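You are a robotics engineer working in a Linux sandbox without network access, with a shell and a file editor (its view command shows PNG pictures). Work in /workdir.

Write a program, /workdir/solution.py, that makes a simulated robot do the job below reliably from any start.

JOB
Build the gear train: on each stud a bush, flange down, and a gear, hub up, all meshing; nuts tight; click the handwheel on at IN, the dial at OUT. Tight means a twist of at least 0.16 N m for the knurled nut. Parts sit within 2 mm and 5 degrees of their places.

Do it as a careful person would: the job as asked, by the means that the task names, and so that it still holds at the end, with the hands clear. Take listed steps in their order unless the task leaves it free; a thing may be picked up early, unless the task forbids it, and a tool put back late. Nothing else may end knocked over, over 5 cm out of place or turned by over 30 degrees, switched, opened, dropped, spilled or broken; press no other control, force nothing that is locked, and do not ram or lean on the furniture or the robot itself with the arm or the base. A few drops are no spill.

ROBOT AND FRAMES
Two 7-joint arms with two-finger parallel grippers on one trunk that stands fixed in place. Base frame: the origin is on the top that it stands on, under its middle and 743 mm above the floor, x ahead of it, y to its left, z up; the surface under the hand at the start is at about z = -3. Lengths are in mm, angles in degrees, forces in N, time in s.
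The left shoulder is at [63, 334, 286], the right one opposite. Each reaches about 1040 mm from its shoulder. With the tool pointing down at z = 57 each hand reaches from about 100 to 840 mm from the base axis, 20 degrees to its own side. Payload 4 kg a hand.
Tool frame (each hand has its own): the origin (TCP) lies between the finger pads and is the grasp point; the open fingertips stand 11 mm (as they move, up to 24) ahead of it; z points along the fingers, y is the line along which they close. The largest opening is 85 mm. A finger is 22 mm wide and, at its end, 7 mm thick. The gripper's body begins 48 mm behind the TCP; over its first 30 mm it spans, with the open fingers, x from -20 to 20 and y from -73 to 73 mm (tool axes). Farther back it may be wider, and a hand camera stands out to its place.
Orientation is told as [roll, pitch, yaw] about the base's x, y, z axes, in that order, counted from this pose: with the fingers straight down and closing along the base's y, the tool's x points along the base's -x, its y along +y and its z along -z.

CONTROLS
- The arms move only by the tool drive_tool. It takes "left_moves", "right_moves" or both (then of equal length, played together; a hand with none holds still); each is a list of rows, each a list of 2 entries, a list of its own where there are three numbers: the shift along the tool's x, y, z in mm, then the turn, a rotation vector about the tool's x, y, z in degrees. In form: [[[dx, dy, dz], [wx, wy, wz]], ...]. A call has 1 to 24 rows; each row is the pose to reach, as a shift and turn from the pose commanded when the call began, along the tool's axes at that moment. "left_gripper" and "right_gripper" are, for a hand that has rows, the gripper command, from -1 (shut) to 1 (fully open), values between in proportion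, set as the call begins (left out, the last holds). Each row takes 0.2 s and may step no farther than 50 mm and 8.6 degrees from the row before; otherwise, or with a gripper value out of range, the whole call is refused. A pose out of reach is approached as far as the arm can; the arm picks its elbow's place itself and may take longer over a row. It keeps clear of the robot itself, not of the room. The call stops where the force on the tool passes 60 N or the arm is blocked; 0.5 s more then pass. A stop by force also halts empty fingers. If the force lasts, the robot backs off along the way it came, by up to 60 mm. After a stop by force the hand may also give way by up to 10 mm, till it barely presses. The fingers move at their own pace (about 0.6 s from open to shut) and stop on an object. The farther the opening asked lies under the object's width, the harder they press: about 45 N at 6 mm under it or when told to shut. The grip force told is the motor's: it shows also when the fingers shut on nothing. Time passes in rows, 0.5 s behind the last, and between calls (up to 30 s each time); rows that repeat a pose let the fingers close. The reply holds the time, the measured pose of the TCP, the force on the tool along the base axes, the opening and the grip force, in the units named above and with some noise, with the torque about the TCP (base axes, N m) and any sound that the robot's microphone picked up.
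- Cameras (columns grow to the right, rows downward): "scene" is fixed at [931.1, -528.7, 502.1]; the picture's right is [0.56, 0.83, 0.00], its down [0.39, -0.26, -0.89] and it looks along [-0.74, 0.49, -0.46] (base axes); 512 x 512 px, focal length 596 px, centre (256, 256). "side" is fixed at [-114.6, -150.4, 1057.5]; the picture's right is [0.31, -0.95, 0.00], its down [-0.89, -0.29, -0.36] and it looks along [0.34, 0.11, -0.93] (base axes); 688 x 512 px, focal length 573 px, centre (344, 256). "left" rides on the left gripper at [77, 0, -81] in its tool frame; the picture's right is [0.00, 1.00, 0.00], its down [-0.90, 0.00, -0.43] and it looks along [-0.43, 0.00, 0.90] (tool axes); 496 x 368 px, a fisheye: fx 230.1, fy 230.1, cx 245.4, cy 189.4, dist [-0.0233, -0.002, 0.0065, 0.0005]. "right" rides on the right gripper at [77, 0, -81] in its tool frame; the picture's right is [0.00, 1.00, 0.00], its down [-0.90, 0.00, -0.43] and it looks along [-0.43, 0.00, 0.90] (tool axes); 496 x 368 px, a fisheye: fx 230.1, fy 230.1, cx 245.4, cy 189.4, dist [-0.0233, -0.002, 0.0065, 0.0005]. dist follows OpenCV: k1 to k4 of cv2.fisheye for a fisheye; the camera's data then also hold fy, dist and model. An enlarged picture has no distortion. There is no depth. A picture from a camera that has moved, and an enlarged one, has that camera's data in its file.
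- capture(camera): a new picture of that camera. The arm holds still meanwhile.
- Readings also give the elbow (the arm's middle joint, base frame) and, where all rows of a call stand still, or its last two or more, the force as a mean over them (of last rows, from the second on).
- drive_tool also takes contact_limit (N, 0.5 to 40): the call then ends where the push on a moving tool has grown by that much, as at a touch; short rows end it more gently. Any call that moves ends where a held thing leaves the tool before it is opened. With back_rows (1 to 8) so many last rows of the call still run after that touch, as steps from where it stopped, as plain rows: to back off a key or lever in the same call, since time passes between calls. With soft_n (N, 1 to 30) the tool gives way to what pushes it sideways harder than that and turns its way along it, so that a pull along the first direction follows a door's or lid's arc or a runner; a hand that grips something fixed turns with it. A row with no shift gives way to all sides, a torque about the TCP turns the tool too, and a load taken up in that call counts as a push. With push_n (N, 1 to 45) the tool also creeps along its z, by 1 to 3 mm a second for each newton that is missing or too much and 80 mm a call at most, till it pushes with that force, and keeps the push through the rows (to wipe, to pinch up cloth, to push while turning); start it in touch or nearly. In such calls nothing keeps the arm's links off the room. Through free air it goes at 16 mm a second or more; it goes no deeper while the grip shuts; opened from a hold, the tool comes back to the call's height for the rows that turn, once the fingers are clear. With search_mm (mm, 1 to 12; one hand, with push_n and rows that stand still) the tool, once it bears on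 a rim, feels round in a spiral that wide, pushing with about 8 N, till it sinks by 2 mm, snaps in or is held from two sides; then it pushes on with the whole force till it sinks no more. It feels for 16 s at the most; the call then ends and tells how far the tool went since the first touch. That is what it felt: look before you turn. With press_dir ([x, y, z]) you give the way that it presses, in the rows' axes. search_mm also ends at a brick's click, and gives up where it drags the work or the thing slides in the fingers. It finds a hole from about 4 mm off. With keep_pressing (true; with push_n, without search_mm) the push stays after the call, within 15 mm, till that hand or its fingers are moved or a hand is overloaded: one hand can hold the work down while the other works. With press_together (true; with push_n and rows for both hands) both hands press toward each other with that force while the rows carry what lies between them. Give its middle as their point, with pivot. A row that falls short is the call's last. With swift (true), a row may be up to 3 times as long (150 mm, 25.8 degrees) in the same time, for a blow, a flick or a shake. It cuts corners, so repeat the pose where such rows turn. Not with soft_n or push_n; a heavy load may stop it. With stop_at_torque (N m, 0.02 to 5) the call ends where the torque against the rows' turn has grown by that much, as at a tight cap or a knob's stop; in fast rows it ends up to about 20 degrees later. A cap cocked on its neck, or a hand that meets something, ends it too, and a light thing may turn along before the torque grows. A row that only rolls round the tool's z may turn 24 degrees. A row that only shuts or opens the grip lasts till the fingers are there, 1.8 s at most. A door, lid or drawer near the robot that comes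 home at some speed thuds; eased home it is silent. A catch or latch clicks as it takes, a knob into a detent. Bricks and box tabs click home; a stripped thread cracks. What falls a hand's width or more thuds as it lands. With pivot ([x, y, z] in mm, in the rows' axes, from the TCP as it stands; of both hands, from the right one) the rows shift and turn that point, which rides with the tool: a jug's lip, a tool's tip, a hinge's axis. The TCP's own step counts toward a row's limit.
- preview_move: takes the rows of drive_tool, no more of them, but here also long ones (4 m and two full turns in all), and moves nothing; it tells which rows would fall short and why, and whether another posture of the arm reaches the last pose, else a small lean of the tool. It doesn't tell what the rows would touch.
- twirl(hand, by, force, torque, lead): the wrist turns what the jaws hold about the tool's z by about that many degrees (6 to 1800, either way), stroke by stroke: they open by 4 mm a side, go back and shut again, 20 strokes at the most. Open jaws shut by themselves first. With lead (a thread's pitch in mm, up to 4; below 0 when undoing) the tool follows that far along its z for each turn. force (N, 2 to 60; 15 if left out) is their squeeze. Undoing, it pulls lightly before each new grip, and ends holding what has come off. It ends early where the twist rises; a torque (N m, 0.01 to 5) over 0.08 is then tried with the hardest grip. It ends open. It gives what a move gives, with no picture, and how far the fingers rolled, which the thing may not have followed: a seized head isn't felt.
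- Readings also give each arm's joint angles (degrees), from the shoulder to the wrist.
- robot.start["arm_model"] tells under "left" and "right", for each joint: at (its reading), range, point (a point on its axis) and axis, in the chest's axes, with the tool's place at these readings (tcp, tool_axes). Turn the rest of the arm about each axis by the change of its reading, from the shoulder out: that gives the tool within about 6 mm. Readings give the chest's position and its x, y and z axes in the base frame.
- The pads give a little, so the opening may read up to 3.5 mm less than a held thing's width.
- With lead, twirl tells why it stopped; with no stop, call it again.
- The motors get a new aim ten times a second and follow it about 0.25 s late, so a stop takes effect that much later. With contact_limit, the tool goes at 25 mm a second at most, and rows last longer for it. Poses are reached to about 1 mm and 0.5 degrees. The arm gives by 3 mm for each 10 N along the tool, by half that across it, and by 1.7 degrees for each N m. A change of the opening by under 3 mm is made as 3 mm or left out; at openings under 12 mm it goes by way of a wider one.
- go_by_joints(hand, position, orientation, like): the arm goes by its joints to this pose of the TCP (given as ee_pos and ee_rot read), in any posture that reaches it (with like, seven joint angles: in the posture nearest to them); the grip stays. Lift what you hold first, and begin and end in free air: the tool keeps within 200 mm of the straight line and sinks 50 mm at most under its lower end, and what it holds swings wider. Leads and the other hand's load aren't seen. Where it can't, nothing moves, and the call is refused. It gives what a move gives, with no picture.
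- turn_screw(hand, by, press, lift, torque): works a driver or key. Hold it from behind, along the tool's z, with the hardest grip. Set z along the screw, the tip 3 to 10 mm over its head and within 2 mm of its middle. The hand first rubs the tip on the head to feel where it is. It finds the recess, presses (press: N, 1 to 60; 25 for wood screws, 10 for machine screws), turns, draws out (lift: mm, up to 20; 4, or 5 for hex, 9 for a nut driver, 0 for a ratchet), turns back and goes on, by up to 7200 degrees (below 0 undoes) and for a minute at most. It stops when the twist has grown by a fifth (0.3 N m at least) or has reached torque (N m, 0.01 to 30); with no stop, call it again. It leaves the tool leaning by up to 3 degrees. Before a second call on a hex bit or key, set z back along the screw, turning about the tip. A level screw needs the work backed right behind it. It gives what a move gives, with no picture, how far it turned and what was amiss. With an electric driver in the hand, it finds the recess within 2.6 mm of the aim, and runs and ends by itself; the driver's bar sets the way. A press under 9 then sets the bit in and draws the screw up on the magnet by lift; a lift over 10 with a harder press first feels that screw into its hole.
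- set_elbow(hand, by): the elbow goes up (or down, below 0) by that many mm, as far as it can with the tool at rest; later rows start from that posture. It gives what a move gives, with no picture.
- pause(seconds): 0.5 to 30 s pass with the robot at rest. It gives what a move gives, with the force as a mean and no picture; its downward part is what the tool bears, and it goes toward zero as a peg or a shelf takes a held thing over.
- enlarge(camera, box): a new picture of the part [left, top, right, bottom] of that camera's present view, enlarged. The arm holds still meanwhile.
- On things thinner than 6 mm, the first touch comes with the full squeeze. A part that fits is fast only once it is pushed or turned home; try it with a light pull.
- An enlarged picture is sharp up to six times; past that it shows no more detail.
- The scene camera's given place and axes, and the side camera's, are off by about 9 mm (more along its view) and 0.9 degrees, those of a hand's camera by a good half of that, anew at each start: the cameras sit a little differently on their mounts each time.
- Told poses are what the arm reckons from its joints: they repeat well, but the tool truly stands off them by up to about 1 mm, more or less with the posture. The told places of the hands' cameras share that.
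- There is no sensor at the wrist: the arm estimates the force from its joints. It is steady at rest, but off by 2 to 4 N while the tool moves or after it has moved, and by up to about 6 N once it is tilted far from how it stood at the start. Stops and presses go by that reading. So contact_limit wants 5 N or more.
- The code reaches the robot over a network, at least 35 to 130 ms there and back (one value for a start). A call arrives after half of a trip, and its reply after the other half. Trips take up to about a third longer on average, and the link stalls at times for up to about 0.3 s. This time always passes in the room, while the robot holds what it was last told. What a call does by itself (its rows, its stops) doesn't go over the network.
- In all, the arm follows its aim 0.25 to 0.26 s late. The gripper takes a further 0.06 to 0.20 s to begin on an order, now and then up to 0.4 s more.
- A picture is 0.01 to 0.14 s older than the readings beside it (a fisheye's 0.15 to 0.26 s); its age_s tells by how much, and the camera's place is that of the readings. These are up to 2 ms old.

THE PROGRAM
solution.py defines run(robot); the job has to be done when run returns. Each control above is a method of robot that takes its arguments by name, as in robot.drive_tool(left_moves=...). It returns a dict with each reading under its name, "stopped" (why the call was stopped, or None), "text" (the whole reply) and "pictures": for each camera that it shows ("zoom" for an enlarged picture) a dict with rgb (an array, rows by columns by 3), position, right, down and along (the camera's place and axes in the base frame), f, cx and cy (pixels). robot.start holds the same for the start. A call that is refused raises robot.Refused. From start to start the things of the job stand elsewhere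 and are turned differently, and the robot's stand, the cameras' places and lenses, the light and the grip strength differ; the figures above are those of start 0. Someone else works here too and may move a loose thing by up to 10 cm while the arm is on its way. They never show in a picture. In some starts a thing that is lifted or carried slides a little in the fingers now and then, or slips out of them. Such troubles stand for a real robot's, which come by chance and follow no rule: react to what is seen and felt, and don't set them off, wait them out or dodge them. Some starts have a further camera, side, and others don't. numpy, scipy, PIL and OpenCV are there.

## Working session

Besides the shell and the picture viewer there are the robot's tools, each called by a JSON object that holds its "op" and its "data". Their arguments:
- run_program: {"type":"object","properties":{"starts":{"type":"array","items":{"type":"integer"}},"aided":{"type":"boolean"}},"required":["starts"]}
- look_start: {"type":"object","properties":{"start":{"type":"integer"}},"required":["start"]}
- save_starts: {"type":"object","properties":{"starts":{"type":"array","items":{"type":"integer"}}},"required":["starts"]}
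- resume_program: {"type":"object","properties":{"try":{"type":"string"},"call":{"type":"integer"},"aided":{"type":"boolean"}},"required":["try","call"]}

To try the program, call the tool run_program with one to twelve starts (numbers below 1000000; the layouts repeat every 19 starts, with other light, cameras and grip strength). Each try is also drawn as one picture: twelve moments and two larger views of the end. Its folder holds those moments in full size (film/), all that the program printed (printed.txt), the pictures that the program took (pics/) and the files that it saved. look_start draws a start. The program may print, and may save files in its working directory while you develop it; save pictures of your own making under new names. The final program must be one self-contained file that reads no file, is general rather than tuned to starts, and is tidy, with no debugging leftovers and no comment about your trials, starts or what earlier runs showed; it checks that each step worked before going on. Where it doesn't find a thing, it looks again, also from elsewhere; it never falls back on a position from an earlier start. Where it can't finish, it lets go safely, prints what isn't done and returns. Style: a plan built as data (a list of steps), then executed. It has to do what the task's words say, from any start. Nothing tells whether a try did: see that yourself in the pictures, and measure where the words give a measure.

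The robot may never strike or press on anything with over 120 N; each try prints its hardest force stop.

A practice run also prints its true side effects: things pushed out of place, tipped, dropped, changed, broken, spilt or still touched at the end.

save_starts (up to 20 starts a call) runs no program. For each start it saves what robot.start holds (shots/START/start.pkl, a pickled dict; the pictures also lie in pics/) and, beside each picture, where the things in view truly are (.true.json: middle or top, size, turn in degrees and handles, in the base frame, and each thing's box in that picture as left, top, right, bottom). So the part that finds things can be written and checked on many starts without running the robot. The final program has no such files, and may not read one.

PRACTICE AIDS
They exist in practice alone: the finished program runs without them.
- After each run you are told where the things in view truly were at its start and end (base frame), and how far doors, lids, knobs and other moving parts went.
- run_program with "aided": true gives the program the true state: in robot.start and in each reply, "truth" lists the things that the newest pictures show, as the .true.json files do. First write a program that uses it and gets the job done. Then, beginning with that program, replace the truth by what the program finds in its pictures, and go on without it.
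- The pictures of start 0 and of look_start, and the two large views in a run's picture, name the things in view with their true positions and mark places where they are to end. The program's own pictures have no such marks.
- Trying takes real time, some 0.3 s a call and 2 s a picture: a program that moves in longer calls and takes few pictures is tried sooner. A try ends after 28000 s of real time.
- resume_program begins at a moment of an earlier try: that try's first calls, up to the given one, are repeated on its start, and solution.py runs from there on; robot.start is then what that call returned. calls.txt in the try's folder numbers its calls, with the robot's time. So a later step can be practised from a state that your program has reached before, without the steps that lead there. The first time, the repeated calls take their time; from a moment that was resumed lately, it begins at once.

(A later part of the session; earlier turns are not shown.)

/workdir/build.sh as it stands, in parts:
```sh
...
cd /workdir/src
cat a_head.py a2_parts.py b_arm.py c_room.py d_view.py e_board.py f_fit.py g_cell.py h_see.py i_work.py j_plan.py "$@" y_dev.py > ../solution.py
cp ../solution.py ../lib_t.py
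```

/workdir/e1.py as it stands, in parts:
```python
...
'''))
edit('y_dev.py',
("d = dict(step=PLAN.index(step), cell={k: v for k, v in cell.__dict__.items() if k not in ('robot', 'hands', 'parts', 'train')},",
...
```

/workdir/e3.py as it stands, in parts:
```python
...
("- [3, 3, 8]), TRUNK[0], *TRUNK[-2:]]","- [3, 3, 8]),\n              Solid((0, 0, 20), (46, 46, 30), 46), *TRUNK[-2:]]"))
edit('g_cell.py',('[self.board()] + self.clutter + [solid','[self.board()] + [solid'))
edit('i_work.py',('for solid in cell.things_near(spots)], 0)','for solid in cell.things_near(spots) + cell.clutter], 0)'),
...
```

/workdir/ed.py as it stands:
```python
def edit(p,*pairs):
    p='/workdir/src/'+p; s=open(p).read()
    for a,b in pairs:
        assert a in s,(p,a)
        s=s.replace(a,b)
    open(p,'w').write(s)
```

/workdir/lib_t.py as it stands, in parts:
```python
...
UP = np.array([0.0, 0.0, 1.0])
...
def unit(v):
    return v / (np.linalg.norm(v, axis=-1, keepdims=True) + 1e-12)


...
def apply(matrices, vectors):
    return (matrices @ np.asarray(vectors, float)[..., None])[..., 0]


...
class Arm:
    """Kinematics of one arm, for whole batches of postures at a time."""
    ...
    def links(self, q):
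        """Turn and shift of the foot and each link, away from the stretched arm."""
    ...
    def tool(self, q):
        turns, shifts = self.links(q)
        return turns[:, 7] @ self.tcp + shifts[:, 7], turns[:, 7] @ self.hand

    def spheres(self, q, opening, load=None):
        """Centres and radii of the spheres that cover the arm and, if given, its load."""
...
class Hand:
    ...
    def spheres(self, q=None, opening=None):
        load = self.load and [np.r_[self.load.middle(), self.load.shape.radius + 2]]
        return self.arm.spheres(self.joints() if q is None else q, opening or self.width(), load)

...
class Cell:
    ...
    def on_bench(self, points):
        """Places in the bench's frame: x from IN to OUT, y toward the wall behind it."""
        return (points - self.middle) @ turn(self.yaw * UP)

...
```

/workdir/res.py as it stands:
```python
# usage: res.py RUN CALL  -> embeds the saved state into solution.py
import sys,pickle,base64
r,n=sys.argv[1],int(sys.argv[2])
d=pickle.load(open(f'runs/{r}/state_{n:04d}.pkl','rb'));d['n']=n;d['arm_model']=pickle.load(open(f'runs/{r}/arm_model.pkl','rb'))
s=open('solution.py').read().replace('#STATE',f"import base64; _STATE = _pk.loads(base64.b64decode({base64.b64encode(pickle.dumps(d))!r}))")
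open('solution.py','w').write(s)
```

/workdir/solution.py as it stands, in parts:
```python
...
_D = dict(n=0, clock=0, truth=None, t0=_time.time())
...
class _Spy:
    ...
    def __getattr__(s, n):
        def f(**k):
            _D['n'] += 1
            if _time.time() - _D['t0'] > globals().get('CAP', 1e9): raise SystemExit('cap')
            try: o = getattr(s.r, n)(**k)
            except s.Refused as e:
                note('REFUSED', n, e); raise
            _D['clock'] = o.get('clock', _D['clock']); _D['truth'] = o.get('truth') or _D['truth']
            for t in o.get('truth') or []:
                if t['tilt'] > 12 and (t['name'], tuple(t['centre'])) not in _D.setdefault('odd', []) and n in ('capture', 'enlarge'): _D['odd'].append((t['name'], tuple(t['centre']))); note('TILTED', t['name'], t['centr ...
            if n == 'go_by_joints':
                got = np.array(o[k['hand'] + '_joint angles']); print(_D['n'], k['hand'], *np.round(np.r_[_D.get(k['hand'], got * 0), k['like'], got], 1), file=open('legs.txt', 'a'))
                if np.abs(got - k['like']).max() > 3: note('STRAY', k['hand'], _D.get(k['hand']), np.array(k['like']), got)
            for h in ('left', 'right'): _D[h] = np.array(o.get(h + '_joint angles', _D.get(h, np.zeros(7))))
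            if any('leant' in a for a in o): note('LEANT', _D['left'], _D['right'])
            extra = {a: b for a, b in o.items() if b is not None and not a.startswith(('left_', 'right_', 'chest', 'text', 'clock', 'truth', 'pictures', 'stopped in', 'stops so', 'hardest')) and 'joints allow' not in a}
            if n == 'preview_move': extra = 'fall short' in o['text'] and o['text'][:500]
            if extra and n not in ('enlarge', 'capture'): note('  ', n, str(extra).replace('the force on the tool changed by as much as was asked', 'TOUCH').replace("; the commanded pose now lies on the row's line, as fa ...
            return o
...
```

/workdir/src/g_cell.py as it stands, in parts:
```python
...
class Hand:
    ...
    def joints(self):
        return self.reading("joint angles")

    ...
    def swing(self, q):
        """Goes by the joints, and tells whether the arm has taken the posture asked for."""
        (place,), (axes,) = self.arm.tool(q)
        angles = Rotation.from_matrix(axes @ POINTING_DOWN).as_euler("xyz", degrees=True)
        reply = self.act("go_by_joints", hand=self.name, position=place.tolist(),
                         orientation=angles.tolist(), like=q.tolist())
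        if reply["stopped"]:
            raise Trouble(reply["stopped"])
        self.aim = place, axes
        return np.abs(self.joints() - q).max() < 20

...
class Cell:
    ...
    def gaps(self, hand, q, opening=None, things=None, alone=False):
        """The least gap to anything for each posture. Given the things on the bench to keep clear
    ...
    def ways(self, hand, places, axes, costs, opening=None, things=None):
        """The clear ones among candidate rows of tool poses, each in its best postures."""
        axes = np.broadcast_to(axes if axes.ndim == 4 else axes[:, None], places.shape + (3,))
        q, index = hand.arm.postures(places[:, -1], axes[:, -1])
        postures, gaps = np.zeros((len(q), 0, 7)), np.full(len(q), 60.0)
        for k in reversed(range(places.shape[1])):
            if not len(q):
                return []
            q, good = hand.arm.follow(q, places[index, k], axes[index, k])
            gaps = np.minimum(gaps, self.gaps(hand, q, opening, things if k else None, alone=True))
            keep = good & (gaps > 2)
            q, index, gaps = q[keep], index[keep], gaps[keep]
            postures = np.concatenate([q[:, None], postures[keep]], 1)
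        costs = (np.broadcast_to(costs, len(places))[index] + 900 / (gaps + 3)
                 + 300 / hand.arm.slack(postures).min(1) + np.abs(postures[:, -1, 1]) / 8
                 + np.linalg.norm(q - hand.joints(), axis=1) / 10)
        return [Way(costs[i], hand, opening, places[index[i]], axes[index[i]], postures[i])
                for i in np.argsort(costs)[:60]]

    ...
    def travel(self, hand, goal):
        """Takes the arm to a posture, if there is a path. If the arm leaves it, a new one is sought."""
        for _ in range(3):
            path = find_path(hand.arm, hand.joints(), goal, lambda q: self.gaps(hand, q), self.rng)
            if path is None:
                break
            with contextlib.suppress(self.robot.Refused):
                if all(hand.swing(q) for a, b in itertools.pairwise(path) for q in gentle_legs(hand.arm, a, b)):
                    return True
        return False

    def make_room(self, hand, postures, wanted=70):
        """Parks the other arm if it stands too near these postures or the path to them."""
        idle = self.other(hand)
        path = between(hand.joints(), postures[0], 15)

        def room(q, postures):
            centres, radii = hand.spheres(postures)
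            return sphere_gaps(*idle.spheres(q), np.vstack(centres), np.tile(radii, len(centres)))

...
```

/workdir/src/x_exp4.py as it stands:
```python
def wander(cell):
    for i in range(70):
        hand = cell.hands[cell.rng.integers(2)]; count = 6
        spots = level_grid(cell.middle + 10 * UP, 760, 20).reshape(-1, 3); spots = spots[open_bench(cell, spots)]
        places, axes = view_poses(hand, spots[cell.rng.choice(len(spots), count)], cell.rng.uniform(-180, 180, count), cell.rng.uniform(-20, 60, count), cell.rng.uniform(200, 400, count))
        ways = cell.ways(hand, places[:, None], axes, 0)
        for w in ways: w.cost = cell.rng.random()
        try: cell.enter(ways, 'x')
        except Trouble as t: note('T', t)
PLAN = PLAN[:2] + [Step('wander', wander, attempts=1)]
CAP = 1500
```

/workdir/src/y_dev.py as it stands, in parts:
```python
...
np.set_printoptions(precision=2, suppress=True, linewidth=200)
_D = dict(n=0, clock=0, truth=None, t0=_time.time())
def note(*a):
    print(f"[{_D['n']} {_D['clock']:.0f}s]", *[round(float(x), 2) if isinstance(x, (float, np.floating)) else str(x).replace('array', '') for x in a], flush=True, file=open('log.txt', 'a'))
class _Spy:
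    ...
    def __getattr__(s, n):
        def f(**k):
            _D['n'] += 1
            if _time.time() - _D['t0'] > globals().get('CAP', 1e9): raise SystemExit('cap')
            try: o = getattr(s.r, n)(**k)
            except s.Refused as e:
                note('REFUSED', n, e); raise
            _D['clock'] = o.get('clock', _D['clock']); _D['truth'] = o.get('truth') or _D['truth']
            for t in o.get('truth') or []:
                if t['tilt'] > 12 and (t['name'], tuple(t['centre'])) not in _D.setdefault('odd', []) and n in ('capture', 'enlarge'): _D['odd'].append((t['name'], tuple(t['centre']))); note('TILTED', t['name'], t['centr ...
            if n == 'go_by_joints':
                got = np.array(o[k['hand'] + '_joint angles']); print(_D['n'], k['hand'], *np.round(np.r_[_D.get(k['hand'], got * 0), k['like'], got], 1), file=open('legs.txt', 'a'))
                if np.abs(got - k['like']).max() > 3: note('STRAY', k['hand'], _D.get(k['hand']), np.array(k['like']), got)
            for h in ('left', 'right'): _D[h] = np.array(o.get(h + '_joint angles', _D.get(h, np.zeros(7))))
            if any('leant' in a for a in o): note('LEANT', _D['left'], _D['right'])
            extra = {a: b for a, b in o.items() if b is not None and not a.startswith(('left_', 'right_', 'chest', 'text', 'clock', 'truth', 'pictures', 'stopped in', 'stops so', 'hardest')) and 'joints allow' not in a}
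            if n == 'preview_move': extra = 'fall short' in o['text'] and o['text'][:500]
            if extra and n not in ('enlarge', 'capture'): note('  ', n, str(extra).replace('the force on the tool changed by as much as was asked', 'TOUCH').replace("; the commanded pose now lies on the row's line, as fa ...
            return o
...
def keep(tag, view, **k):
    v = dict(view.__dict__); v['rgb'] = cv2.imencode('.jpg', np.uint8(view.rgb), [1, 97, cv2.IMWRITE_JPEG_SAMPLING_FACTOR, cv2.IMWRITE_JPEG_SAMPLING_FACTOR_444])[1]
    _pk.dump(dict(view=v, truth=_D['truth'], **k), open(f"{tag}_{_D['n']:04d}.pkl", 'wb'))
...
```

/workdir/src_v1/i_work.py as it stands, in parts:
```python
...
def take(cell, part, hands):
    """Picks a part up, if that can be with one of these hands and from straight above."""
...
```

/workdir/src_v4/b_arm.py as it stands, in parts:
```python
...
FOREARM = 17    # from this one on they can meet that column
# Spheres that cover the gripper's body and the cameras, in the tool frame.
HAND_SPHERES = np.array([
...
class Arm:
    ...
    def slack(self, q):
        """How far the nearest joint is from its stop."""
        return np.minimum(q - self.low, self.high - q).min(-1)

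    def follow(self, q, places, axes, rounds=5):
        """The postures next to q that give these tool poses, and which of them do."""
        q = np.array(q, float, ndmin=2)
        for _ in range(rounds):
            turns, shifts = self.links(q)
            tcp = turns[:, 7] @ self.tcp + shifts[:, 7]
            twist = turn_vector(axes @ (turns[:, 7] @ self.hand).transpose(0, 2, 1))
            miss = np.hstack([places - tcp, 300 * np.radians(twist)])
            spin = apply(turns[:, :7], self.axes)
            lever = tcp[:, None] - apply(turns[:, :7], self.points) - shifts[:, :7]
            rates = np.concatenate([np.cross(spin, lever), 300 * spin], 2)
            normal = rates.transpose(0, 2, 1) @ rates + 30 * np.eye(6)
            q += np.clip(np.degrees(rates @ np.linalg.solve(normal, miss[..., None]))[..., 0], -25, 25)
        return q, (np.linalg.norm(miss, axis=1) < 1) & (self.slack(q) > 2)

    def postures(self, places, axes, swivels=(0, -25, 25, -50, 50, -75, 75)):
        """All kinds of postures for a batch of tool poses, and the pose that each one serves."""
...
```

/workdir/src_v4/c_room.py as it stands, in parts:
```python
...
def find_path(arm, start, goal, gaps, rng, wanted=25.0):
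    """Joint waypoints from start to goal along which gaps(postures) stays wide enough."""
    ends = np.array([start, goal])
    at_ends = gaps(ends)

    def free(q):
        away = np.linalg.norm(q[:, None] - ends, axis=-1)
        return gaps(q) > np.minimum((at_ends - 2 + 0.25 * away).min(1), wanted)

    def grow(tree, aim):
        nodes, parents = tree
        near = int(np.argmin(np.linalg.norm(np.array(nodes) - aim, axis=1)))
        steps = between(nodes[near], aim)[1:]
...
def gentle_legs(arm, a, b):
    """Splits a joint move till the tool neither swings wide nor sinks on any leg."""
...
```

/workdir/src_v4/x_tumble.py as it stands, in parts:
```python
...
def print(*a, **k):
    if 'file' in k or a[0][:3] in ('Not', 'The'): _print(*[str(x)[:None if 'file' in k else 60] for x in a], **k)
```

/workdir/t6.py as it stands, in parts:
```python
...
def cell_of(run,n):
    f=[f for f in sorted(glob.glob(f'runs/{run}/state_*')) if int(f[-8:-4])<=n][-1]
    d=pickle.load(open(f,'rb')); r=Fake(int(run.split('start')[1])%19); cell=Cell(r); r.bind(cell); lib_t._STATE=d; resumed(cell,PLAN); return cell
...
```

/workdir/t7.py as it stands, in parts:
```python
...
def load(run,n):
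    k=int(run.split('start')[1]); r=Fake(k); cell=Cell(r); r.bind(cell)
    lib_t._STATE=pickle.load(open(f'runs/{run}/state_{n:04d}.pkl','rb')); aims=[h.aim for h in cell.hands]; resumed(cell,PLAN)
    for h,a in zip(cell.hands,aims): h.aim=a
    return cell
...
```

```bash
cd /workdir && cat > t14.py <<'E'
from lib_t import *
import pickle,glob,sys
R=[]
for d in sorted(glob.glob(sys.argv[1])):
  try: M=pickle.load(open(d+'/arm_model.pkl','rb')); L=open(d+'/legs.txt').readlines()
  except Exception: continue
  A={n:Arm(n,M[n],[0,0,285.7]) for n in ('left','right')}
  for l in L:
    t=l.split(); v=np.array(t[2:],float).reshape(3,7); a=A[t[1]]
    if not v[0].any(): continue
    T,S=a.links(v); el=apply(T[:,3],a.points[3])+S[:,3]-a.shoulder; wr=apply(T[:,5],a.points[5])+S[:,5]-a.shoulder
    al=unit(wr); lev=unit(np.cross(al,UP)); up=np.cross(lev,al); sw=np.degrees(np.arctan2((el*lev).sum(1),(el*up).sum(1)))*np.sign(a.shoulder[1])
    r=np.linalg.norm(np.cross(el,al),axis=1); droop=r*up[:,2]*(1-np.cos(np.radians(sw)))
    C=a.spheres(v,50)[0]
    R.append((np.linalg.norm(C[2]-C[1],axis=1).max(),abs(sw[1]),droop[1],abs(v[1,1]),el[1,2]-wr[1,2],a.tool(v[1])[1][0,2,2],np.abs(v[1]-v[0]).max(),np.linalg.norm(el[1]-el[0]),int(t[0]),int(d.split('start')[1])))
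R=np.array(R); names='sw droop j2 el-wr toolz maxdq elmove'.split()
for k,(n,bins) in enumerate(zip(names,[[0,15,30,45,60,70,80,100,181],[0,20,50,80,110,140,180,250,999],[0,10,30,45,60,75,130],[-999,-250,-200,-150,-100,-50,0,100,999],[-1,-.5,-.2,0,.2,.5,1],[0,30,60,90,120,400],[0,50,100,200,300,999]]),1):
    print(n)
    for lo,hi in zip(bins,bins[1:]):
        m=R[(R[:,k]>=lo)&(R[:,k]<hi),0]
        if len(m): print('   ',lo,hi,len(m),np.percentile(m,[50,90,99,100]).round(),(m>40).sum())
print(R[(R[:,0]>25)&(R[:,1]<80)].round(1))
E
python t14.py 'runs/02[78]*'
```

```text
sw
    0 15 712 [  4.   9.  24. 512.] 2
    15 30 371 [ 5. 15. 23. 33.] 0
    30 45 155 [ 5. 19. 32. 37.] 0
    45 60 181 [ 8. 21. 35. 59.] 2
    60 70 52 [ 7. 19. 53. 58.] 2
    70 80 106 [  8.  22. 262. 328.] 4
    80 100 53 [  9. 177. 524. 559.] 14
    100 181 142 [  6. 210. 528. 587.] 31
droop
    0 20 1013 [  4.  12.  25. 512.] 2
    20 50 334 [ 5. 15. 32. 59.] 1
    50 80 156 [ 6. 18. 59. 90.] 4
    80 110 108 [ 8. 22. 50. 67.] 2
    110 140 42 [  9.  55. 422. 490.] 5
    140 180 66 [ 11. 192. 445. 535.] 15
    180 250 40 [ 19. 226. 522. 559.] 16
    250 999 13 [288. 511. 579. 587.] 10
j2
    0 10 328 [ 4. 13. 27. 54.] 1
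    10 30 530 [  4.  13.  27. 512.] 2
    30 45 380 [  5.  20.  68. 324.] 7
    45 60 359 [  5.  20. 267. 535.] 21
    60 75 163 [  6.  44. 488. 559.] 19
    75 130 12 [ 10. 497. 579. 587.] 5
el-wr
    -999 -250 161 [  4.  14. 362. 428.] 12
    -250 -200 99 [  5.  36. 400. 587.] 10
    -200 -150 76 [  6.  45. 499. 535.] 12
    -150 -100 81 [  6.  45. 526. 559.] 9
    -100 -50 92 [  5.  17.  95. 164.] 4
    -50 0 136 [  5.  18. 255. 328.] 5
    0 100 457 [  5.  16.  30. 269.] 1
    100 999 670 [  4.  14.  28. 512.] 2
toolz
    -1 -0.5 1198 [  4.  14.  27. 152.] 2
    -0.5 -0.2 196 [  5.  17.  61. 161.] 7
    -0.2 0 81 [  4.  23. 102. 117.] 7
    0 0.2 67 [  4.  36. 353. 517.] 7
    0.2 0.5 86 [  5.  18. 494. 512.] 8
    0.5 1 144 [  6. 241. 549. 587.] 24
maxdq
    0 30 407 [  4.  15.  28. 324.] 1
    30 60 851 [  4.  17. 308. 559.] 38
    60 90 359 [  5.  16. 343. 587.] 13
    90 120 90 [ 6. 19. 28. 33.] 0
    120 400 65 [  5.  20. 357. 512.] 3
elmove
    0 50 382 [  5.  16.  27. 181.] 3
    50 100 324 [  5.  16.  83. 255.] 7
    100 200 580 [  4.  17. 334. 559.] 25
    200 300 341 [  4.  16. 372. 517.] 14
    300 999 145 [  5.  19. 424. 587.] 6
[[ 269.    71.3  171.    56.4   24.2    0.1  137.3  199.8   22.   103. ]
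 [ 512.1   14.4    5.    20.1  137.8    0.5  164.7  215.6   25.   103. ]
 [ 135.5   74.9  175.7   56.5   -6.8    0.1  122.6  244.4   23.   103. ]
 [  27.7   67.3   58.    34.4 -179.3    0.5   51.4  100.5  144.   103. ]
 [  29.    54.9   54.    33.9 -110.8   -0.3   63.5  332.2  151.   103. ]
 [  27.3   74.3  153.3   50.1   25.1   -0.9   79.1  283.8  226.   103. ]
 [  31.4   50.4   88.2   38.7  168.2   -1.    80.1  185.2  237.   103. ]
 [  38.9   77.5   97.3   49.2 -148.2   -0.4   50.2  194.7  316.   103. ]
 [ 327.9   72.5  155.3   52.8  -19.5    1.    53.7  159.6  422.   103. ]
 [  36.2   75.8  213.2   64.3   49.9   -1.   210.6  263.8  134.   106. ]
 [  25.3   35.    19.2   33.9   71.2   -0.8   13.8   56.7  141.   106. ]
 [  28.9   52.8   20.5   32.  -142.3   -0.9   44.7  284.1  234.   106. ]
 [  88.1   77.9  152.3   52.8  -80.6   -0.    44.6   95.8  270.   106. ]
 [  28.8    5.6    1.1    3.3  189.8   -0.5   48.4  188.2  283.   106. ]
 [  30.    41.3   38.6   30.6  129.4    0.    56.8  314.   371.   106. ]
 [  32.8   24.    20.1   61.7  218.5   -0.5  107.5  426.6  408.   106. ]
 [  57.7   69.5  134.    54.2  -32.4    0.    42.8  117.   435.   106. ]
 [  25.4   75.6  191.7   63.2    4.8   -1.    37.4  206.6  444.   106. ]
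 [  35.8    1.4    0.1   37.1  166.5   -0.8   21.1   50.5  172.    11. ]
 [  27.1    1.     0.     0.   157.2   -1.    90.5   16.9  177.    11. ]
 [  27.2    1.     0.     0.   157.2   -1.    39.9    3.4  178.    11. ]
 [  27.2    1.     0.     0.   157.2   -1.    39.9    3.4  179.    11. ]
 [  53.7    1.7    0.1    1.4  172.    -0.9   74.9    7.6  192.    11. ]
 [  26.1   52.8   82.6   37.9   31.8   -0.8   95.7   97.1  307.    11. ]
 [  34.9   31.7   26.1   23.7   80.1   -0.7   28.   133.6  459.    11. ]
 [  32.5   75.7  156.7   52.2  -41.8   -1.    32.1  233.9  460.    11. ]
 [  36.9   36.5   35.5   24.5   32.6   -0.9   23.5  172.   463.    11. ]
 [  32.5   50.3   89.    39.    98.9   -1.    31.6  100.9  482.    11. ]
 [  25.4   37.9   11.9   37.8  -43.6   -0.9    5.1   25.3   68.    19. ]
 [  48.1   69.7   66.5   33.  -153.9    0.9   50.3  142.2  212.    19. ]
 [  28.1   32.1    5.7   22.1 -198.3   -0.9   67.6   67.8  223.    19. ]
 [  58.6   46.9   48.1   27.9  -57.    -0.2   41.7  188.7  309.    19. ]
 [  28.2   51.3   27.2   20.  -190.     0.9   29.6   68.4  343.    19. ]
 [  45.9   50.5   62.6   30.8  -18.6    0.    67.1  221.6  434.    19. ]]
```

```bash
cd /workdir && cat > t11.py <<'E'
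from t6 import *
for run,n,q in (('028_start19',134,[-102.8,-45.6,4.8,117.9,-60.4,28.3,8.2]),('028_start19',134,[-121.8,-34.8,20.5,113.9,-51.9,69.4,-18.4]),('028_start19',134,[-137.6,-67.7,33.3,108.2,-108.3,83.8,14.6]),('028_start19',134,[-93.5,1.4,-3.1,121.9,7.3,70.3,-4.8]),('028_start106',207,[-57.6,6.,-59.4,83.2,146.2,-21.5,-136.9])):
    c=cell_of(run,n); h=c.hands[0]
    h.arm=Arm('left',pickle.load(open(f'runs/{run}/arm_model.pkl','rb'))['left'],[-.1,-.1,285.6])
    q=np.array(q); C,r=h.spheres(q,85); L=c.on_bench(C[0]); i=np.argmax(L[:,1]+r)
    print(c.middle,c.yaw,i,L[i],L[i,1]+r[i],'shoulder',c.on_bench(h.arm.shoulder),'tcp',h.arm.tool(q)[0],c.on_bench(h.arm.tool(q)[0]),h.arm.tool(q)[1][0,:,2], 'minx',(L[:,0]-r).min(),'maxx',(L[:,0]+r).max())
E
python t11.py; grep -B3 -A3 "88 N" runs/022_start19/log.txt | cut -c1-260; ls runs/028_start19/film
```

```text
[249.   -35.    -6.67] 322.0 33 [-513.53  442.13  735.3 ] 447.13217922355557 shoulder [-373.67  171.12  292.27] tcp [[ 81.79 629.55 696.9 ]] [[-540.9   420.73  703.57]] [0.14 0.99 0.07] minx -580.2542438201007 maxx -71.3646096449101
[249.   -35.    -6.67] 322.0 33 [-586.83  382.89  619.8 ] 387.89062126269107 shoulder [-373.67  171.12  292.27] tcp [[  9.99 607.32 572.7 ]] [[-583.79  359.01  579.37]] [ 0.21  0.91 -0.36] minx -649.2698813198383 maxx -94.62581277629874
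[249.   -35.    -6.67] 322.0 5 [-371.98  193.06  292.27] 249.05869955599903 shoulder [-373.67  171.12  292.27] tcp [[235.17 230.88 872.75]] [[-174.59  201.    879.43]] [0.45 0.51 0.73] minx -432.25560041513063 maxx 73.01646588271552
[249.   -35.    -6.67] 322.0 21 [-521.78  399.09  537.9 ] 445.09299697470595 shoulder [-373.67  171.12  292.27] tcp [[ 22.85 530.53 234.84]] [[-526.38  306.41  241.51]] [-0.12 -0.23 -0.97] minx -614.5486397477223 maxx -301.19067999598195
[396.    10.   -10.26] -1.0 13 [-328.49  379.85  712.55] 435.848045629703 shoulder [-341.63  313.99  295.86] tcp [[678.24 275.59 656.22]] [[277.56 270.48 666.48]] [ 0.94 -0.25 -0.22] minx -426.6524481426451 maxx 302.2495881967168
[287 332s] refused leg right [ 25.6  67.8 -64.5  87.3 -78.1  -3.2 -71.8] [ -2.19  74.8  -83.47  98.49  30.22  80.95 -87.05] [294.73 390.63 205.56 219.28 -45.58 143.17] 31.91
[294 347s] FLUNG bush 45 -45 [-32.62 -38.46  74.4 ] [199.62 -45.23  67.57]
[294 347s] ===== bush on stud 4
[296 360s]    go_by_joints {'stopped': 'stopped (left hand): the arm was blocked (hand on something outside) (M)', 'the left wrist leant on something, up to 88 N': '', 'hardest press of base, trunk or arm so far': '84 N', 'stops so far': 1, 'stopped (left hand
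[296 360s] TROUBLE bush on stud 4 stopped (left hand): the arm was blocked (hand on something outside); the commanded pose is now the measured one
[296 360s] ===== bush on stud 4
[297 363s]    go_by_joints {'the left wrist leant on something, up to 7 N': '', 'hardest press of base, trunk or arm so far': '84 N', 'stops so far': 1}
00_0s.png
01_52s.png
02_91s.png
03_151s.png
04_245s.png
05_378s.png
06_541s.png
07_752s.png
08_935s.png
09_1159s.png
10_1358s.png
11_1679s.png
```

View /workdir/runs/028_start19/film.png

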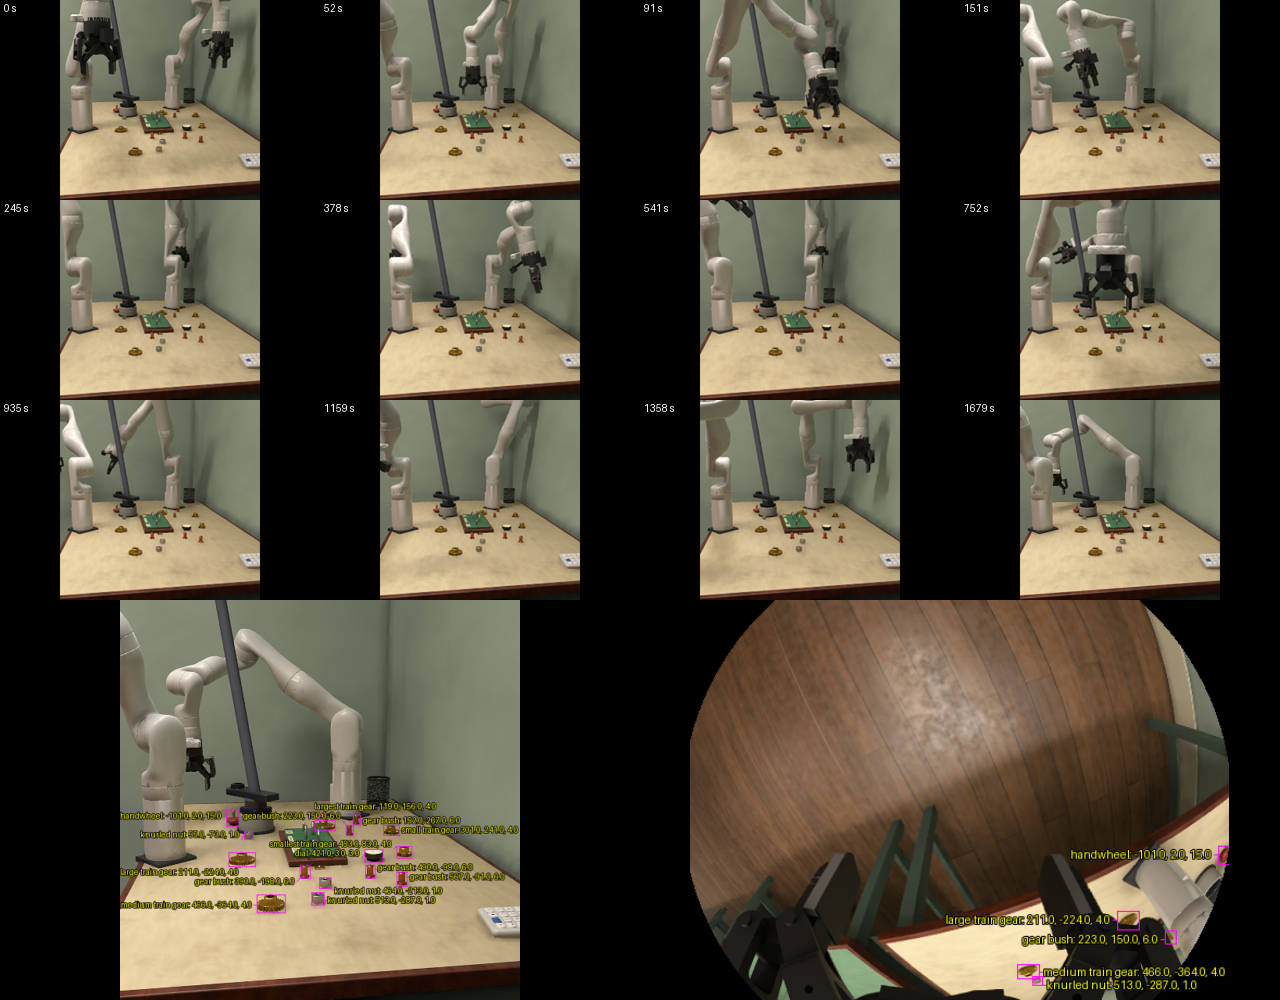

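```bash
cd /workdir && ls runs/026_start19 | head; cat runs/026_start19/legs.txt | head -5; tail -5 runs/026_start19/log.txt | cut -c1-250; ls runs/022_start19/state_029*; sed -n 292,298p runs/022_start19/calls.txt
```

```text
calls.txt
film
film.png
printed.txt
solution.py
runs/022_start19/state_0294.pkl
runs/022_start19/state_0296.pkl
292 363.4 s go_by_joints
293 365.7 s go_by_joints
294 366.8 s pause
295 367.0 s capture
296 367.4 s enlarge
297 371.9 s go_by_joints
298 373.1 s pausecat: runs/026_start19/legs.txt: No such file or directory
tail: cannot open 'runs/026_start19/log.txt' for reading: No such file or directory
```

```bash
cd /workdir && cat runs/026_start19/printed.txt | tail -5; sed -n 276,293p runs/022_start19/calls.txt; grep -n "REFUSED" runs/022_start19/log.txt | head
```

```text
{'stopped': 'stopped (left hand): the arm was blocked; the commanded pose is now the measured one', 'left_ee_pos': [23.3, 531.1, 235.0], 'left_ee_rot': [-7.3, -13.1, -87.2], 'left_contact_force': [0.0, -0.2, -0.4], 'left_joint angles': [-93.5, 1.4, -3.1, 121.9, 7.3, 70.3, -4.8], 'right_joint angles': [-44.0, 25.1, 1.4, 89.9, -0.7, 65.1, -9.4]}
276 323.2 s drive_tool
277 324.1 s drive_tool
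278 325.4 s drive_tool
279 326.8 s go_by_joints
280 328.4 s go_by_joints
281 331.1 s go_by_joints
282 332.5 s go_by_joints
283 336.4 s go_by_joints
284 339.6 s go_by_joints
285 343.3 s go_by_joints
286 343.4 s preview_move
287 344.6 s drive_tool
288 346.1 s drive_tool
289 347.3 s drive_tool
290 353.1 s go_by_joints
291 360.3 s go_by_joints
292 363.4 s go_by_joints
293 365.7 s go_by_joints
90:[283 332s] REFUSED go_by_joints it found no way there; nothing moved
92:[284 332s] REFUSED go_by_joints it found no way there; nothing moved
94:[285 332s] REFUSED go_by_joints it found no way there; nothing moved
96:[286 332s] REFUSED go_by_joints it found no way there; nothing moved
98:[287 332s] REFUSED go_by_joints it found no way there; nothing moved
163:[360 525s] REFUSED go_by_joints it found no way there; nothing moved
165:[361 525s] REFUSED go_by_joints it found no way there; nothing moved
```

```bash
cd /workdir && python - <<'E'
s=open('runs/022_start19/solution.py').read()
s=s.replace("            _D['n'] += 1\n","            _D['n'] += 1\n            if _D['n']>302: raise SystemExit('enough')\n            if n=='go_by_joints': print(k['hand'],np.round(k['like'],1))\n")
s=s.replace("            _D['clock'] = o.get","            if 'left_joint angles' in o: print('   ',n,o['clock'],o['left_joint angles'],o['right_joint angles'],o.get('stopped'))\n            _D['clock'] = o.get")
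open('solution.py','w').write(s)
E
python res.py 022_start19 294
```

```text
(no output)
```

{"op": "resume_program", "data": {"try": "022_start19", "call": 289, "aided": true}}

```text
start 19: the program crashed; ended at 372 s after 8 calls; force stops 0; side effects: none; picture: runs/029_start19/film.png
truly, at the start (base frame, mm): gear bush middle [152.0, 267.0, 6.0], turned 147.0 degrees; smallest train gear middle [453.0, 83.0, 4.0], turned 63.0 degrees; gear bush middle [223.0, 150.0, 6.0], turned 73.0 degrees; large train gear middle [211.0, -224.0, 4.0], turned -168.0 degrees; gear bush middle [390.0, -198.0, 6.0], turned -125.0 degrees; small train gear middle [301.0, 241.0, 4.0], turned -14.0 degrees; gear bush middle [490.0, -99.0, 6.0], turned -126.0 degrees; largest train gear middle [119.0, 156.0, 4.0], turned -126.0 degrees; gear bush middle [567.0, -91.0, 6.0], turned 100.0 degrees; medium train gear middle [466.0, -364.0, 4.0], turned -121.0 degrees; knurled nut middle [55.0, -73.0, 1.0], turned -68.0 degrees; knurled nut middle [464.0, -213.0, 1.0], turned 24.0 degrees; knurled nut middle [513.0, -287.0, 1.0], turned 156.0 degrees; handwheel middle [-101.0, 2.0, 15.0], turned 149.0 degrees; dial middle [421.0, 3.0, 3.0], turned 88.0 degrees
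truly, at the end (base frame, mm): gear bush middle [229.0, -81.0, 26.0], turned 20.0 degrees; smallest train gear middle [453.0, 83.0, 4.0], turned 63.0 degrees; gear bush middle [176.0, 18.0, 30.0], turned 58.0 degrees; large train gear middle [211.0, -224.0, 4.0], turned -168.0 degrees; gear bush middle [219.0, 8.0, 30.0], turned -79.0 degrees; small train gear middle [301.0, 241.0, 4.0], turned -14.0 degrees; gear bush middle [237.0, -37.0, 30.0], turned -98.0 degrees; largest train gear middle [119.0, 156.0, 4.0], turned -126.0 degrees; gear bush middle [567.0, -91.0, 6.0], turned 100.0 degrees; medium train gear middle [466.0, -364.0, 4.0], turned -121.0 degrees; knurled nut middle [55.0, -73.0, 1.0], turned -68.0 degrees; knurled nut middle [464.0, -213.0, 1.0], turned 24.0 degrees; knurled nut middle [513.0, -287.0, 1.0], turned 156.0 degrees; handwheel middle [-101.0, 2.0, 15.0], turned 149.0 degrees; dial middle [421.0, 3.0, 3.0], turned 88.0 degrees
enough
```

```bash
cd /workdir && cut -c1-250 runs/029_start19/printed.txt | head -24
```

```text
enough
```

```bash
cd /workdir && ls runs/029_start19; cut -c1-250 runs/029_start19/log.txt | head -24; tail -9 runs/029_start19/calls.txt; grep -n "print" solution.py | cut -c1-200
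```

```text
arm_model.pkl
calls.txt
film
film.png
log.txt
pics
printed.txt
solution.py
state_0297.pkl
state_0299.pkl
[295 0s] TILTED gear bush [229.0, -81.0, 26.0] 99
[297 348s] ===== bush on stud 4
[299 366s]    go_by_joints {'stopped': 'stopped (left hand): the arm was blocked (upper arm on something outside) (M)', 'the left upper arm leant on something, up to 31 N': '', 'stops so far': 1, 'stopped (left hand)': 'the arm was blocked (upper arm
[299 366s] TROUBLE bush on stud 4 stopped (left hand): the arm was blocked (upper arm on something outside); the commanded pose is now the measured one
[299 366s] ===== bush on stud 4
[300 369s]    go_by_joints {'the left upper arm leant on something, up to 18 N': '', 'stops so far': 1}
[301 371s]    go_by_joints {'the left upper arm leant on something, up to 18 N': '', 'stops so far': 1}
[302 372s]    pause {'the left upper arm leant on something, up to 10 N': '', 'stops so far': 1}
[303 372s] real time 226.6
289 346.6 s drive_tool
290 346.7 s capture
291 346.9 s capture
292 348.0 s pause
293 354.0 s go_by_joints
294 365.9 s go_by_joints
295 369.0 s go_by_joints
296 371.1 s go_by_joints
297 372.2 s pause
1771:            print(f"{step.what}: {trouble}")
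1785:    print("Not done: " + "; ".join(step.what for step in left) if left else "The gear train is built.")
1814:_print = print
1815:def print(*a, **k):
1816:    if 'file' in k or a[0][:3] in ('Not', 'The'): _print(*[str(x)[:None if 'file' in k else 60] for x in a], **k)
1821:np.set_printoptions(precision=2, suppress=True, linewidth=200)
1824:    print(f"[{_D['n']} {_D['clock']:.0f}s]", *[round(float(x), 2) if isinstance(x, (float, np.floating)) else str(x).replace('array', '') for x in a], flush=True, file=open('log.txt', 'a'))
1831:            if n=='go_by_joints': print(k['hand'],np.round(k['like'],1))
1836:            if 'left_joint angles' in o: print('   ',n,o['clock'],o['left_joint angles'],o['right_joint angles'],o.get('stopped'))
```

```bash
cd /workdir && sed -i "s/if n=='go_by_joints': print(/if n=='go_by_joints': note(/; s/in o: print('   ',n/in o: note('   ',n/" solution.py
```

```text
(no output)
```

{"op": "resume_program", "data": {"try": "022_start19", "call": 289, "aided": true}}

```text
start 19: the program crashed; ended at 373 s after 8 calls; force stops 0; side effects: none; picture: runs/030_start19/film.png
truly, at the start (base frame, mm): gear bush middle [152.0, 267.0, 6.0], turned 147.0 degrees; smallest train gear middle [453.0, 83.0, 4.0], turned 63.0 degrees; gear bush middle [223.0, 150.0, 6.0], turned 73.0 degrees; large train gear middle [211.0, -224.0, 4.0], turned -168.0 degrees; gear bush middle [390.0, -198.0, 6.0], turned -125.0 degrees; small train gear middle [301.0, 241.0, 4.0], turned -14.0 degrees; gear bush middle [490.0, -99.0, 6.0], turned -126.0 degrees; largest train gear middle [119.0, 156.0, 4.0], turned -126.0 degrees; gear bush middle [567.0, -91.0, 6.0], turned 100.0 degrees; medium train gear middle [466.0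, -364.0, 4.0], turned -121.0 degrees; knurled nut middle [55.0, -73.0, 1.0], turned -68.0 degrees; knurled nut middle [464.0, -213.0, 1.0], turned 24.0 degrees; knurled nut middle [513.0, -287.0, 1.0], turned 156.0 degrees; handwheel middle [-101.0, 2.0, 15.0], turned 149.0 degrees; dial middle [421.0, 3.0, 3.0], turned 88.0 degrees
truly, at the end (base frame, mm): gear bush middle [229.0, -81.0, 26.0], turned 20.0 degrees; smallest train gear middle [453.0, 83.0, 4.0], turned 63.0 degrees; gear bush middle [176.0, 18.0, 30.0], turned 58.0 degrees; large train gear middle [211.0, -224.0, 4.0], turned -168.0 degrees; gear bush middle [219.0, 8.0, 30.0], turned -79.0 degrees; small train gear middle [301.0, 241.0, 4.0], turned -14.0 degrees; gear bush middle [237.0, -37.0, 30.0], turned -98.0 degrees; largest train gear middle [119.0, 156.0, 4.0], turned -126.0 degrees; gear bush middle [567.0, -91.0, 6.0], turned 100.0 degrees; medium train gear middle [466.0, -364.0, 4.0], turned -121.0 degrees; knurled nut middle [55.0, -73.0, 1.0], turned -68.0 degrees; knurled nut middle [464.0, -213.0, 1.0], turned 24.0 degrees; knurled nut middle [513.0, -287.0, 1.0], turned 156.0 degrees; handwheel middle [-101.0, 2.0, 15.0], turned 149.0 degrees; dial middle [421.0, 3.0, 3.0], turned 88.0 degrees
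enough
```

```bash
cd /workdir && cut -c1-230 runs/030_start19/log.txt | head -14
```

```text
[295 0s] TILTED gear bush [229.0, -81.0, 26.0] 99
[297 0s]     pause 348.0 [-111.4, -0.2, 8.8, 120.3, -0.2, 59.9, -58.8] [53.3, 40.5, 33.3, 109.3, -44.0, 84.5, -9.7] None
[297 348s] ===== bush on stud 4
[298 348s] right [-45.   25.    0.   90.    0.   65.   -9.7]
[298 348s]     go_by_joints 353.9 [-111.4, -0.2, 8.8, 120.3, -0.2, 59.9, -58.8] [-44.3, 24.9, 1.3, 90.1, -0.8, 64.9, -8.7] None
[299 354s] left [-135.5  -87.7   -9.7  121.2   69.5   82.8    9.6]
[299 354s]     go_by_joints 366.5 [-31.4, 28.6, -112.8, 118.8, -45.2, 68.2, 130.2] [-44.2, 24.9, 1.3, 90.1, -0.8, 64.9, -8.7] stopped (left hand): the arm was blocked (upper arm on something outside); the commanded pose is now the
[299 366s]    go_by_joints {'stopped': 'stopped (left hand): the arm was blocked (upper arm on something outside) (M)', 'the left upper arm leant on something, up to 58 N': '', 'hardest press of base, trunk or arm so far': '54 N',
[299 366s] TROUBLE bush on stud 4 stopped (left hand): the arm was blocked (upper arm on something outside); the commanded pose is now the measured one
[299 366s] ===== bush on stud 4
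[300 366s] right [-13.8  -4.7 -19.8 111.6  -6.3  60.9 -19.5]
[300 366s]     go_by_joints 369.6 [-31.4, 28.6, -112.8, 118.8, -45.1, 68.2, 130.1] [-14.2, -4.6, -20.4, 111.6, -6.1, 61.0, -19.9] None
[300 370s]    go_by_joints {'hardest press of base, trunk or arm so far': '54 N', 'stops so far': 1}
[301 370s] right [ 16.6 -34.2 -40.9 133.1 -11.7  57.  -30.4]
```

```bash
cd /workdir && python - <<'E'
from ed import edit
edit('b_arm.py',('''    def follow(self, q, places''','''    def droop(self, q):
        """How far the elbow hangs under the highest place that it could take."""
        turns, shifts = self.links(q)
        elbow, wrist = (turns[:, j] @ self.points[j] + shifts[:, j] - self.shoulder for j in (3, 5))
        along = unit(wrist)
        out = elbow - along * np.sum(elbow * along, 1, keepdims=True)
        return np.linalg.norm(out, axis=1) * np.linalg.norm(along[:, :2], axis=1) - out[:, 2]

    def follow(self, q, places'''),
('''# Spheres that cover the gripper''','''DROOP = 80      # with its elbow lower than this, the arm may prefer a posture of its own
# Spheres that cover the gripper'''))
edit('c_room.py',('''    at_ends = gaps(ends)
''','''    at_ends, droop = gaps(ends), max(DROOP, arm.droop(ends).max() + 5)
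'''),
('''        return gaps(q) > np.minimum((at_ends - 2 + 0.25 * away).min(1), wanted)
''','''        clear = gaps(q) > np.minimum((at_ends - 2 + 0.25 * away).min(1), wanted)
        return clear & (arm.droop(q) < droop)
'''))
edit('g_cell.py',('''        """Goes by the joints, and tells whether the arm has taken the posture asked for."""
''','''        """Goes by the joints, and tells whether they have ended about as asked."""
'''),
('''        for _ in range(3):
            path = find_path(hand.arm, hand.joints(), goal, lambda q: self.gaps(hand, q), self.rng)
            if path is None:
                break
            with contextlib.suppress(self.robot.Refused):
                if all(hand.swing(q) for a, b in itertools.pairwise(path) for q in gentle_legs(hand.arm, a, b)):
                    return True
        return False
''','''        with contextlib.suppress(self.robot.Refused):
            for _ in range(3):
                path = find_path(hand.arm, hand.joints(), goal, lambda q: self.gaps(hand, q), self.rng)
                if path is None:
                    note("no path", hand.name, hand.joints(), goal)
                    break
                for q in (q for a, b in itertools.pairwise(path) for q in gentle_legs(hand.arm, a, b)):
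                    if not hand.swing(q):
                        break
                if np.linalg.norm(hand.spheres()[0] - hand.spheres(goal)[0], axis=-1).max() < 45:
                    return True
        return False
'''),
('''                 + 300 / hand.arm.slack(postures).min(1) + np.abs(postures[:, -1, 1]) / 8
''','''                 + 300 / hand.arm.slack(postures).min(1) + 15 * (hand.arm.droop(q) / DROOP) ** 3
'''))
edit('y_dev.py',("if np.abs(got - k['like']).max() > 3:","if np.abs(got - k['like']).max() > 20:"))
E
grep -n "not len(q)" -A12 src/g_cell.py | head -20; cat dry.py | head -50
```

```text
251:            if not len(q):
252-                return []
253-            q, good = hand.arm.follow(q, places[index, k], axes[index, k])
254-            gaps = np.minimum(gaps, self.gaps(hand, q, opening, things if k else None, alone=True))
255-            keep = good & (gaps > 2)
256-            q, index, gaps = q[keep], index[keep], gaps[keep]
257-            postures = np.concatenate([q[:, None], postures[keep]], 1)
258-        costs = (np.broadcast_to(costs, len(places))[index] + 900 / (gaps + 3)
259-                 + 300 / hand.arm.slack(postures).min(1) + 15 * (hand.arm.droop(q) / DROOP) ** 3
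260-                 + np.linalg.norm(q - hand.joints(), axis=1) / 10)
261-        return [Way(costs[i], hand, opening, places[index[i]], axes[index[i]], postures[i])
262-                for i in np.argsort(costs)[:60]]
263-
from devlib import *
import lib_t,sys,time
from lib_t import *
lib_t.note=lambda *a:None
lib_t.keep=lambda *a,**k:None
lib_t.checkpoint=lambda *a:None
class Fake:
    class Refused(Exception): pass
    def __init__(s,k): s.start=start(k); s.n=0
    def capture(s,camera): return s.start
    def bind(s,cell): s.c=cell; s.H={h.name:h for h in cell.hands}
    def reply(s,h,q,w=None):
        (p,),(A,)=h.arm.tool(q); s.n+=1
        o={'stopped':None,h.name+'_joint angles':q,h.name+'_ee_pos':p,h.name+'_ee_rot':Rotation.from_matrix(A@POINTING_DOWN).as_euler('xyz',degrees=True)}
        if w is not None: o[h.name+'_width']=w
        return o
    def go_by_joints(s,hand,position,orientation,like): return s.reply(s.H[hand],np.array(like))
    def preview_move(s,**k): return {'text':''}
    def pause(s,seconds): return {}
    def drive_tool(s,**k):
        h=s.H['left' if 'left_moves' in k else 'right']; q=h.joints(); (p,),(A,)=h.arm.tool(q)
        for d,w in k[h.name+'_moves']:
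            (q,),ok=h.arm.follow(q,p+A@d,(A@turn(w))[None])
        g=k.get(h.name+'_gripper')
        return s.reply(h,q,None if g is None else max(23,(g+1)*42.5))
def setup(k):
    r=Fake(k); cell=Cell(r); r.bind(cell); find_board(cell)
    T={}
    for c in ('scene','side','left','right'):
        try:
            for t in truth(k,c): T[tuple(t['centre'])]=t
        except FileNotFoundError: pass
    lib_t._D['truth']=list(T.values()); cell.parts=true_parts(); cell.middle[2]=cell.parts[0].foot[2]; lib_t._D['truth']=None
    for h in cell.hands: h.studs=cell.middle+np.array([(-90,0,24),(-50,20,24),(-8,-5,24),(40,20,24),(90,0,24)])@turn(cell.yaw*UP).T
    cell.train=[GEARS[i] for i in (0,3,1,4,2)]
    return cell
```

```bash
cd /workdir && python - <<'E'
from ed import edit
edit('g_cell.py',('''        postures, gaps = np.zeros((len(q), 0, 7)), np.full(len(q), 60.0)
        for k in reversed(range(places.shape[1])):
            if not len(q):
                return []
            q, good''','''        if not len(q):
            return []
        postures, gaps = np.zeros((len(q), 0, 7)), np.full(len(q), 60.0)
        for k in reversed(range(places.shape[1])):
            q, good'''),
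('''            keep = good & (gaps > 2)
''','''            keep = good & (gaps > 2)
            if not keep.any():
                return []
'''))
edit('y_dev.py',("note('REFUSED', n, e); raise","note('REFUSED', n, k.get('hand'), _D['left'].round(), _D['right'].round(), np.round(k.get('like', 0)), str(e)[:0 if n == 'go_by_joints' else 200]); raise"),
("_D = dict(n=0,","_D = dict(left=np.zeros(7), right=np.zeros(7), n=0,"))
E
./build.sh x_exp4.py; export OMP_NUM_THREADS=1; (python t_dry.py 0 0 1 2 3 4 5 6 7 8 9 > d1.txt 2>&1 &) ; timeout 570 python t_dry.py 0 10 11 12 13 14 15 16 17 18 > d2.txt 2>&1; cat d1.txt d2.txt
```

```text
layout 0 0 0 calls 0 s
layout 1 0 0 calls 0 s
layout 2 0 0 calls 0 s
layout 3 0 0 calls 0 s
layout 4 0 0 calls 0 s
layout 5 0 0 calls 0 s
layout 6 0 0 calls 0 s
layout 7 0 0 calls 0 s
layout 8 0 0 calls 0 s
layout 10 0 0 calls 0 s
layout 11 0 0 calls 0 s
layout 12 0 0 calls 0 s
layout 13 0 0 calls 0 s
layout 14 0 0 calls 0 s
layout 15 0 0 calls 0 s
layout 16 0 0 calls 0 s
layout 17 0 0 calls 0 s
layout 18 0 0 calls 0 s
```

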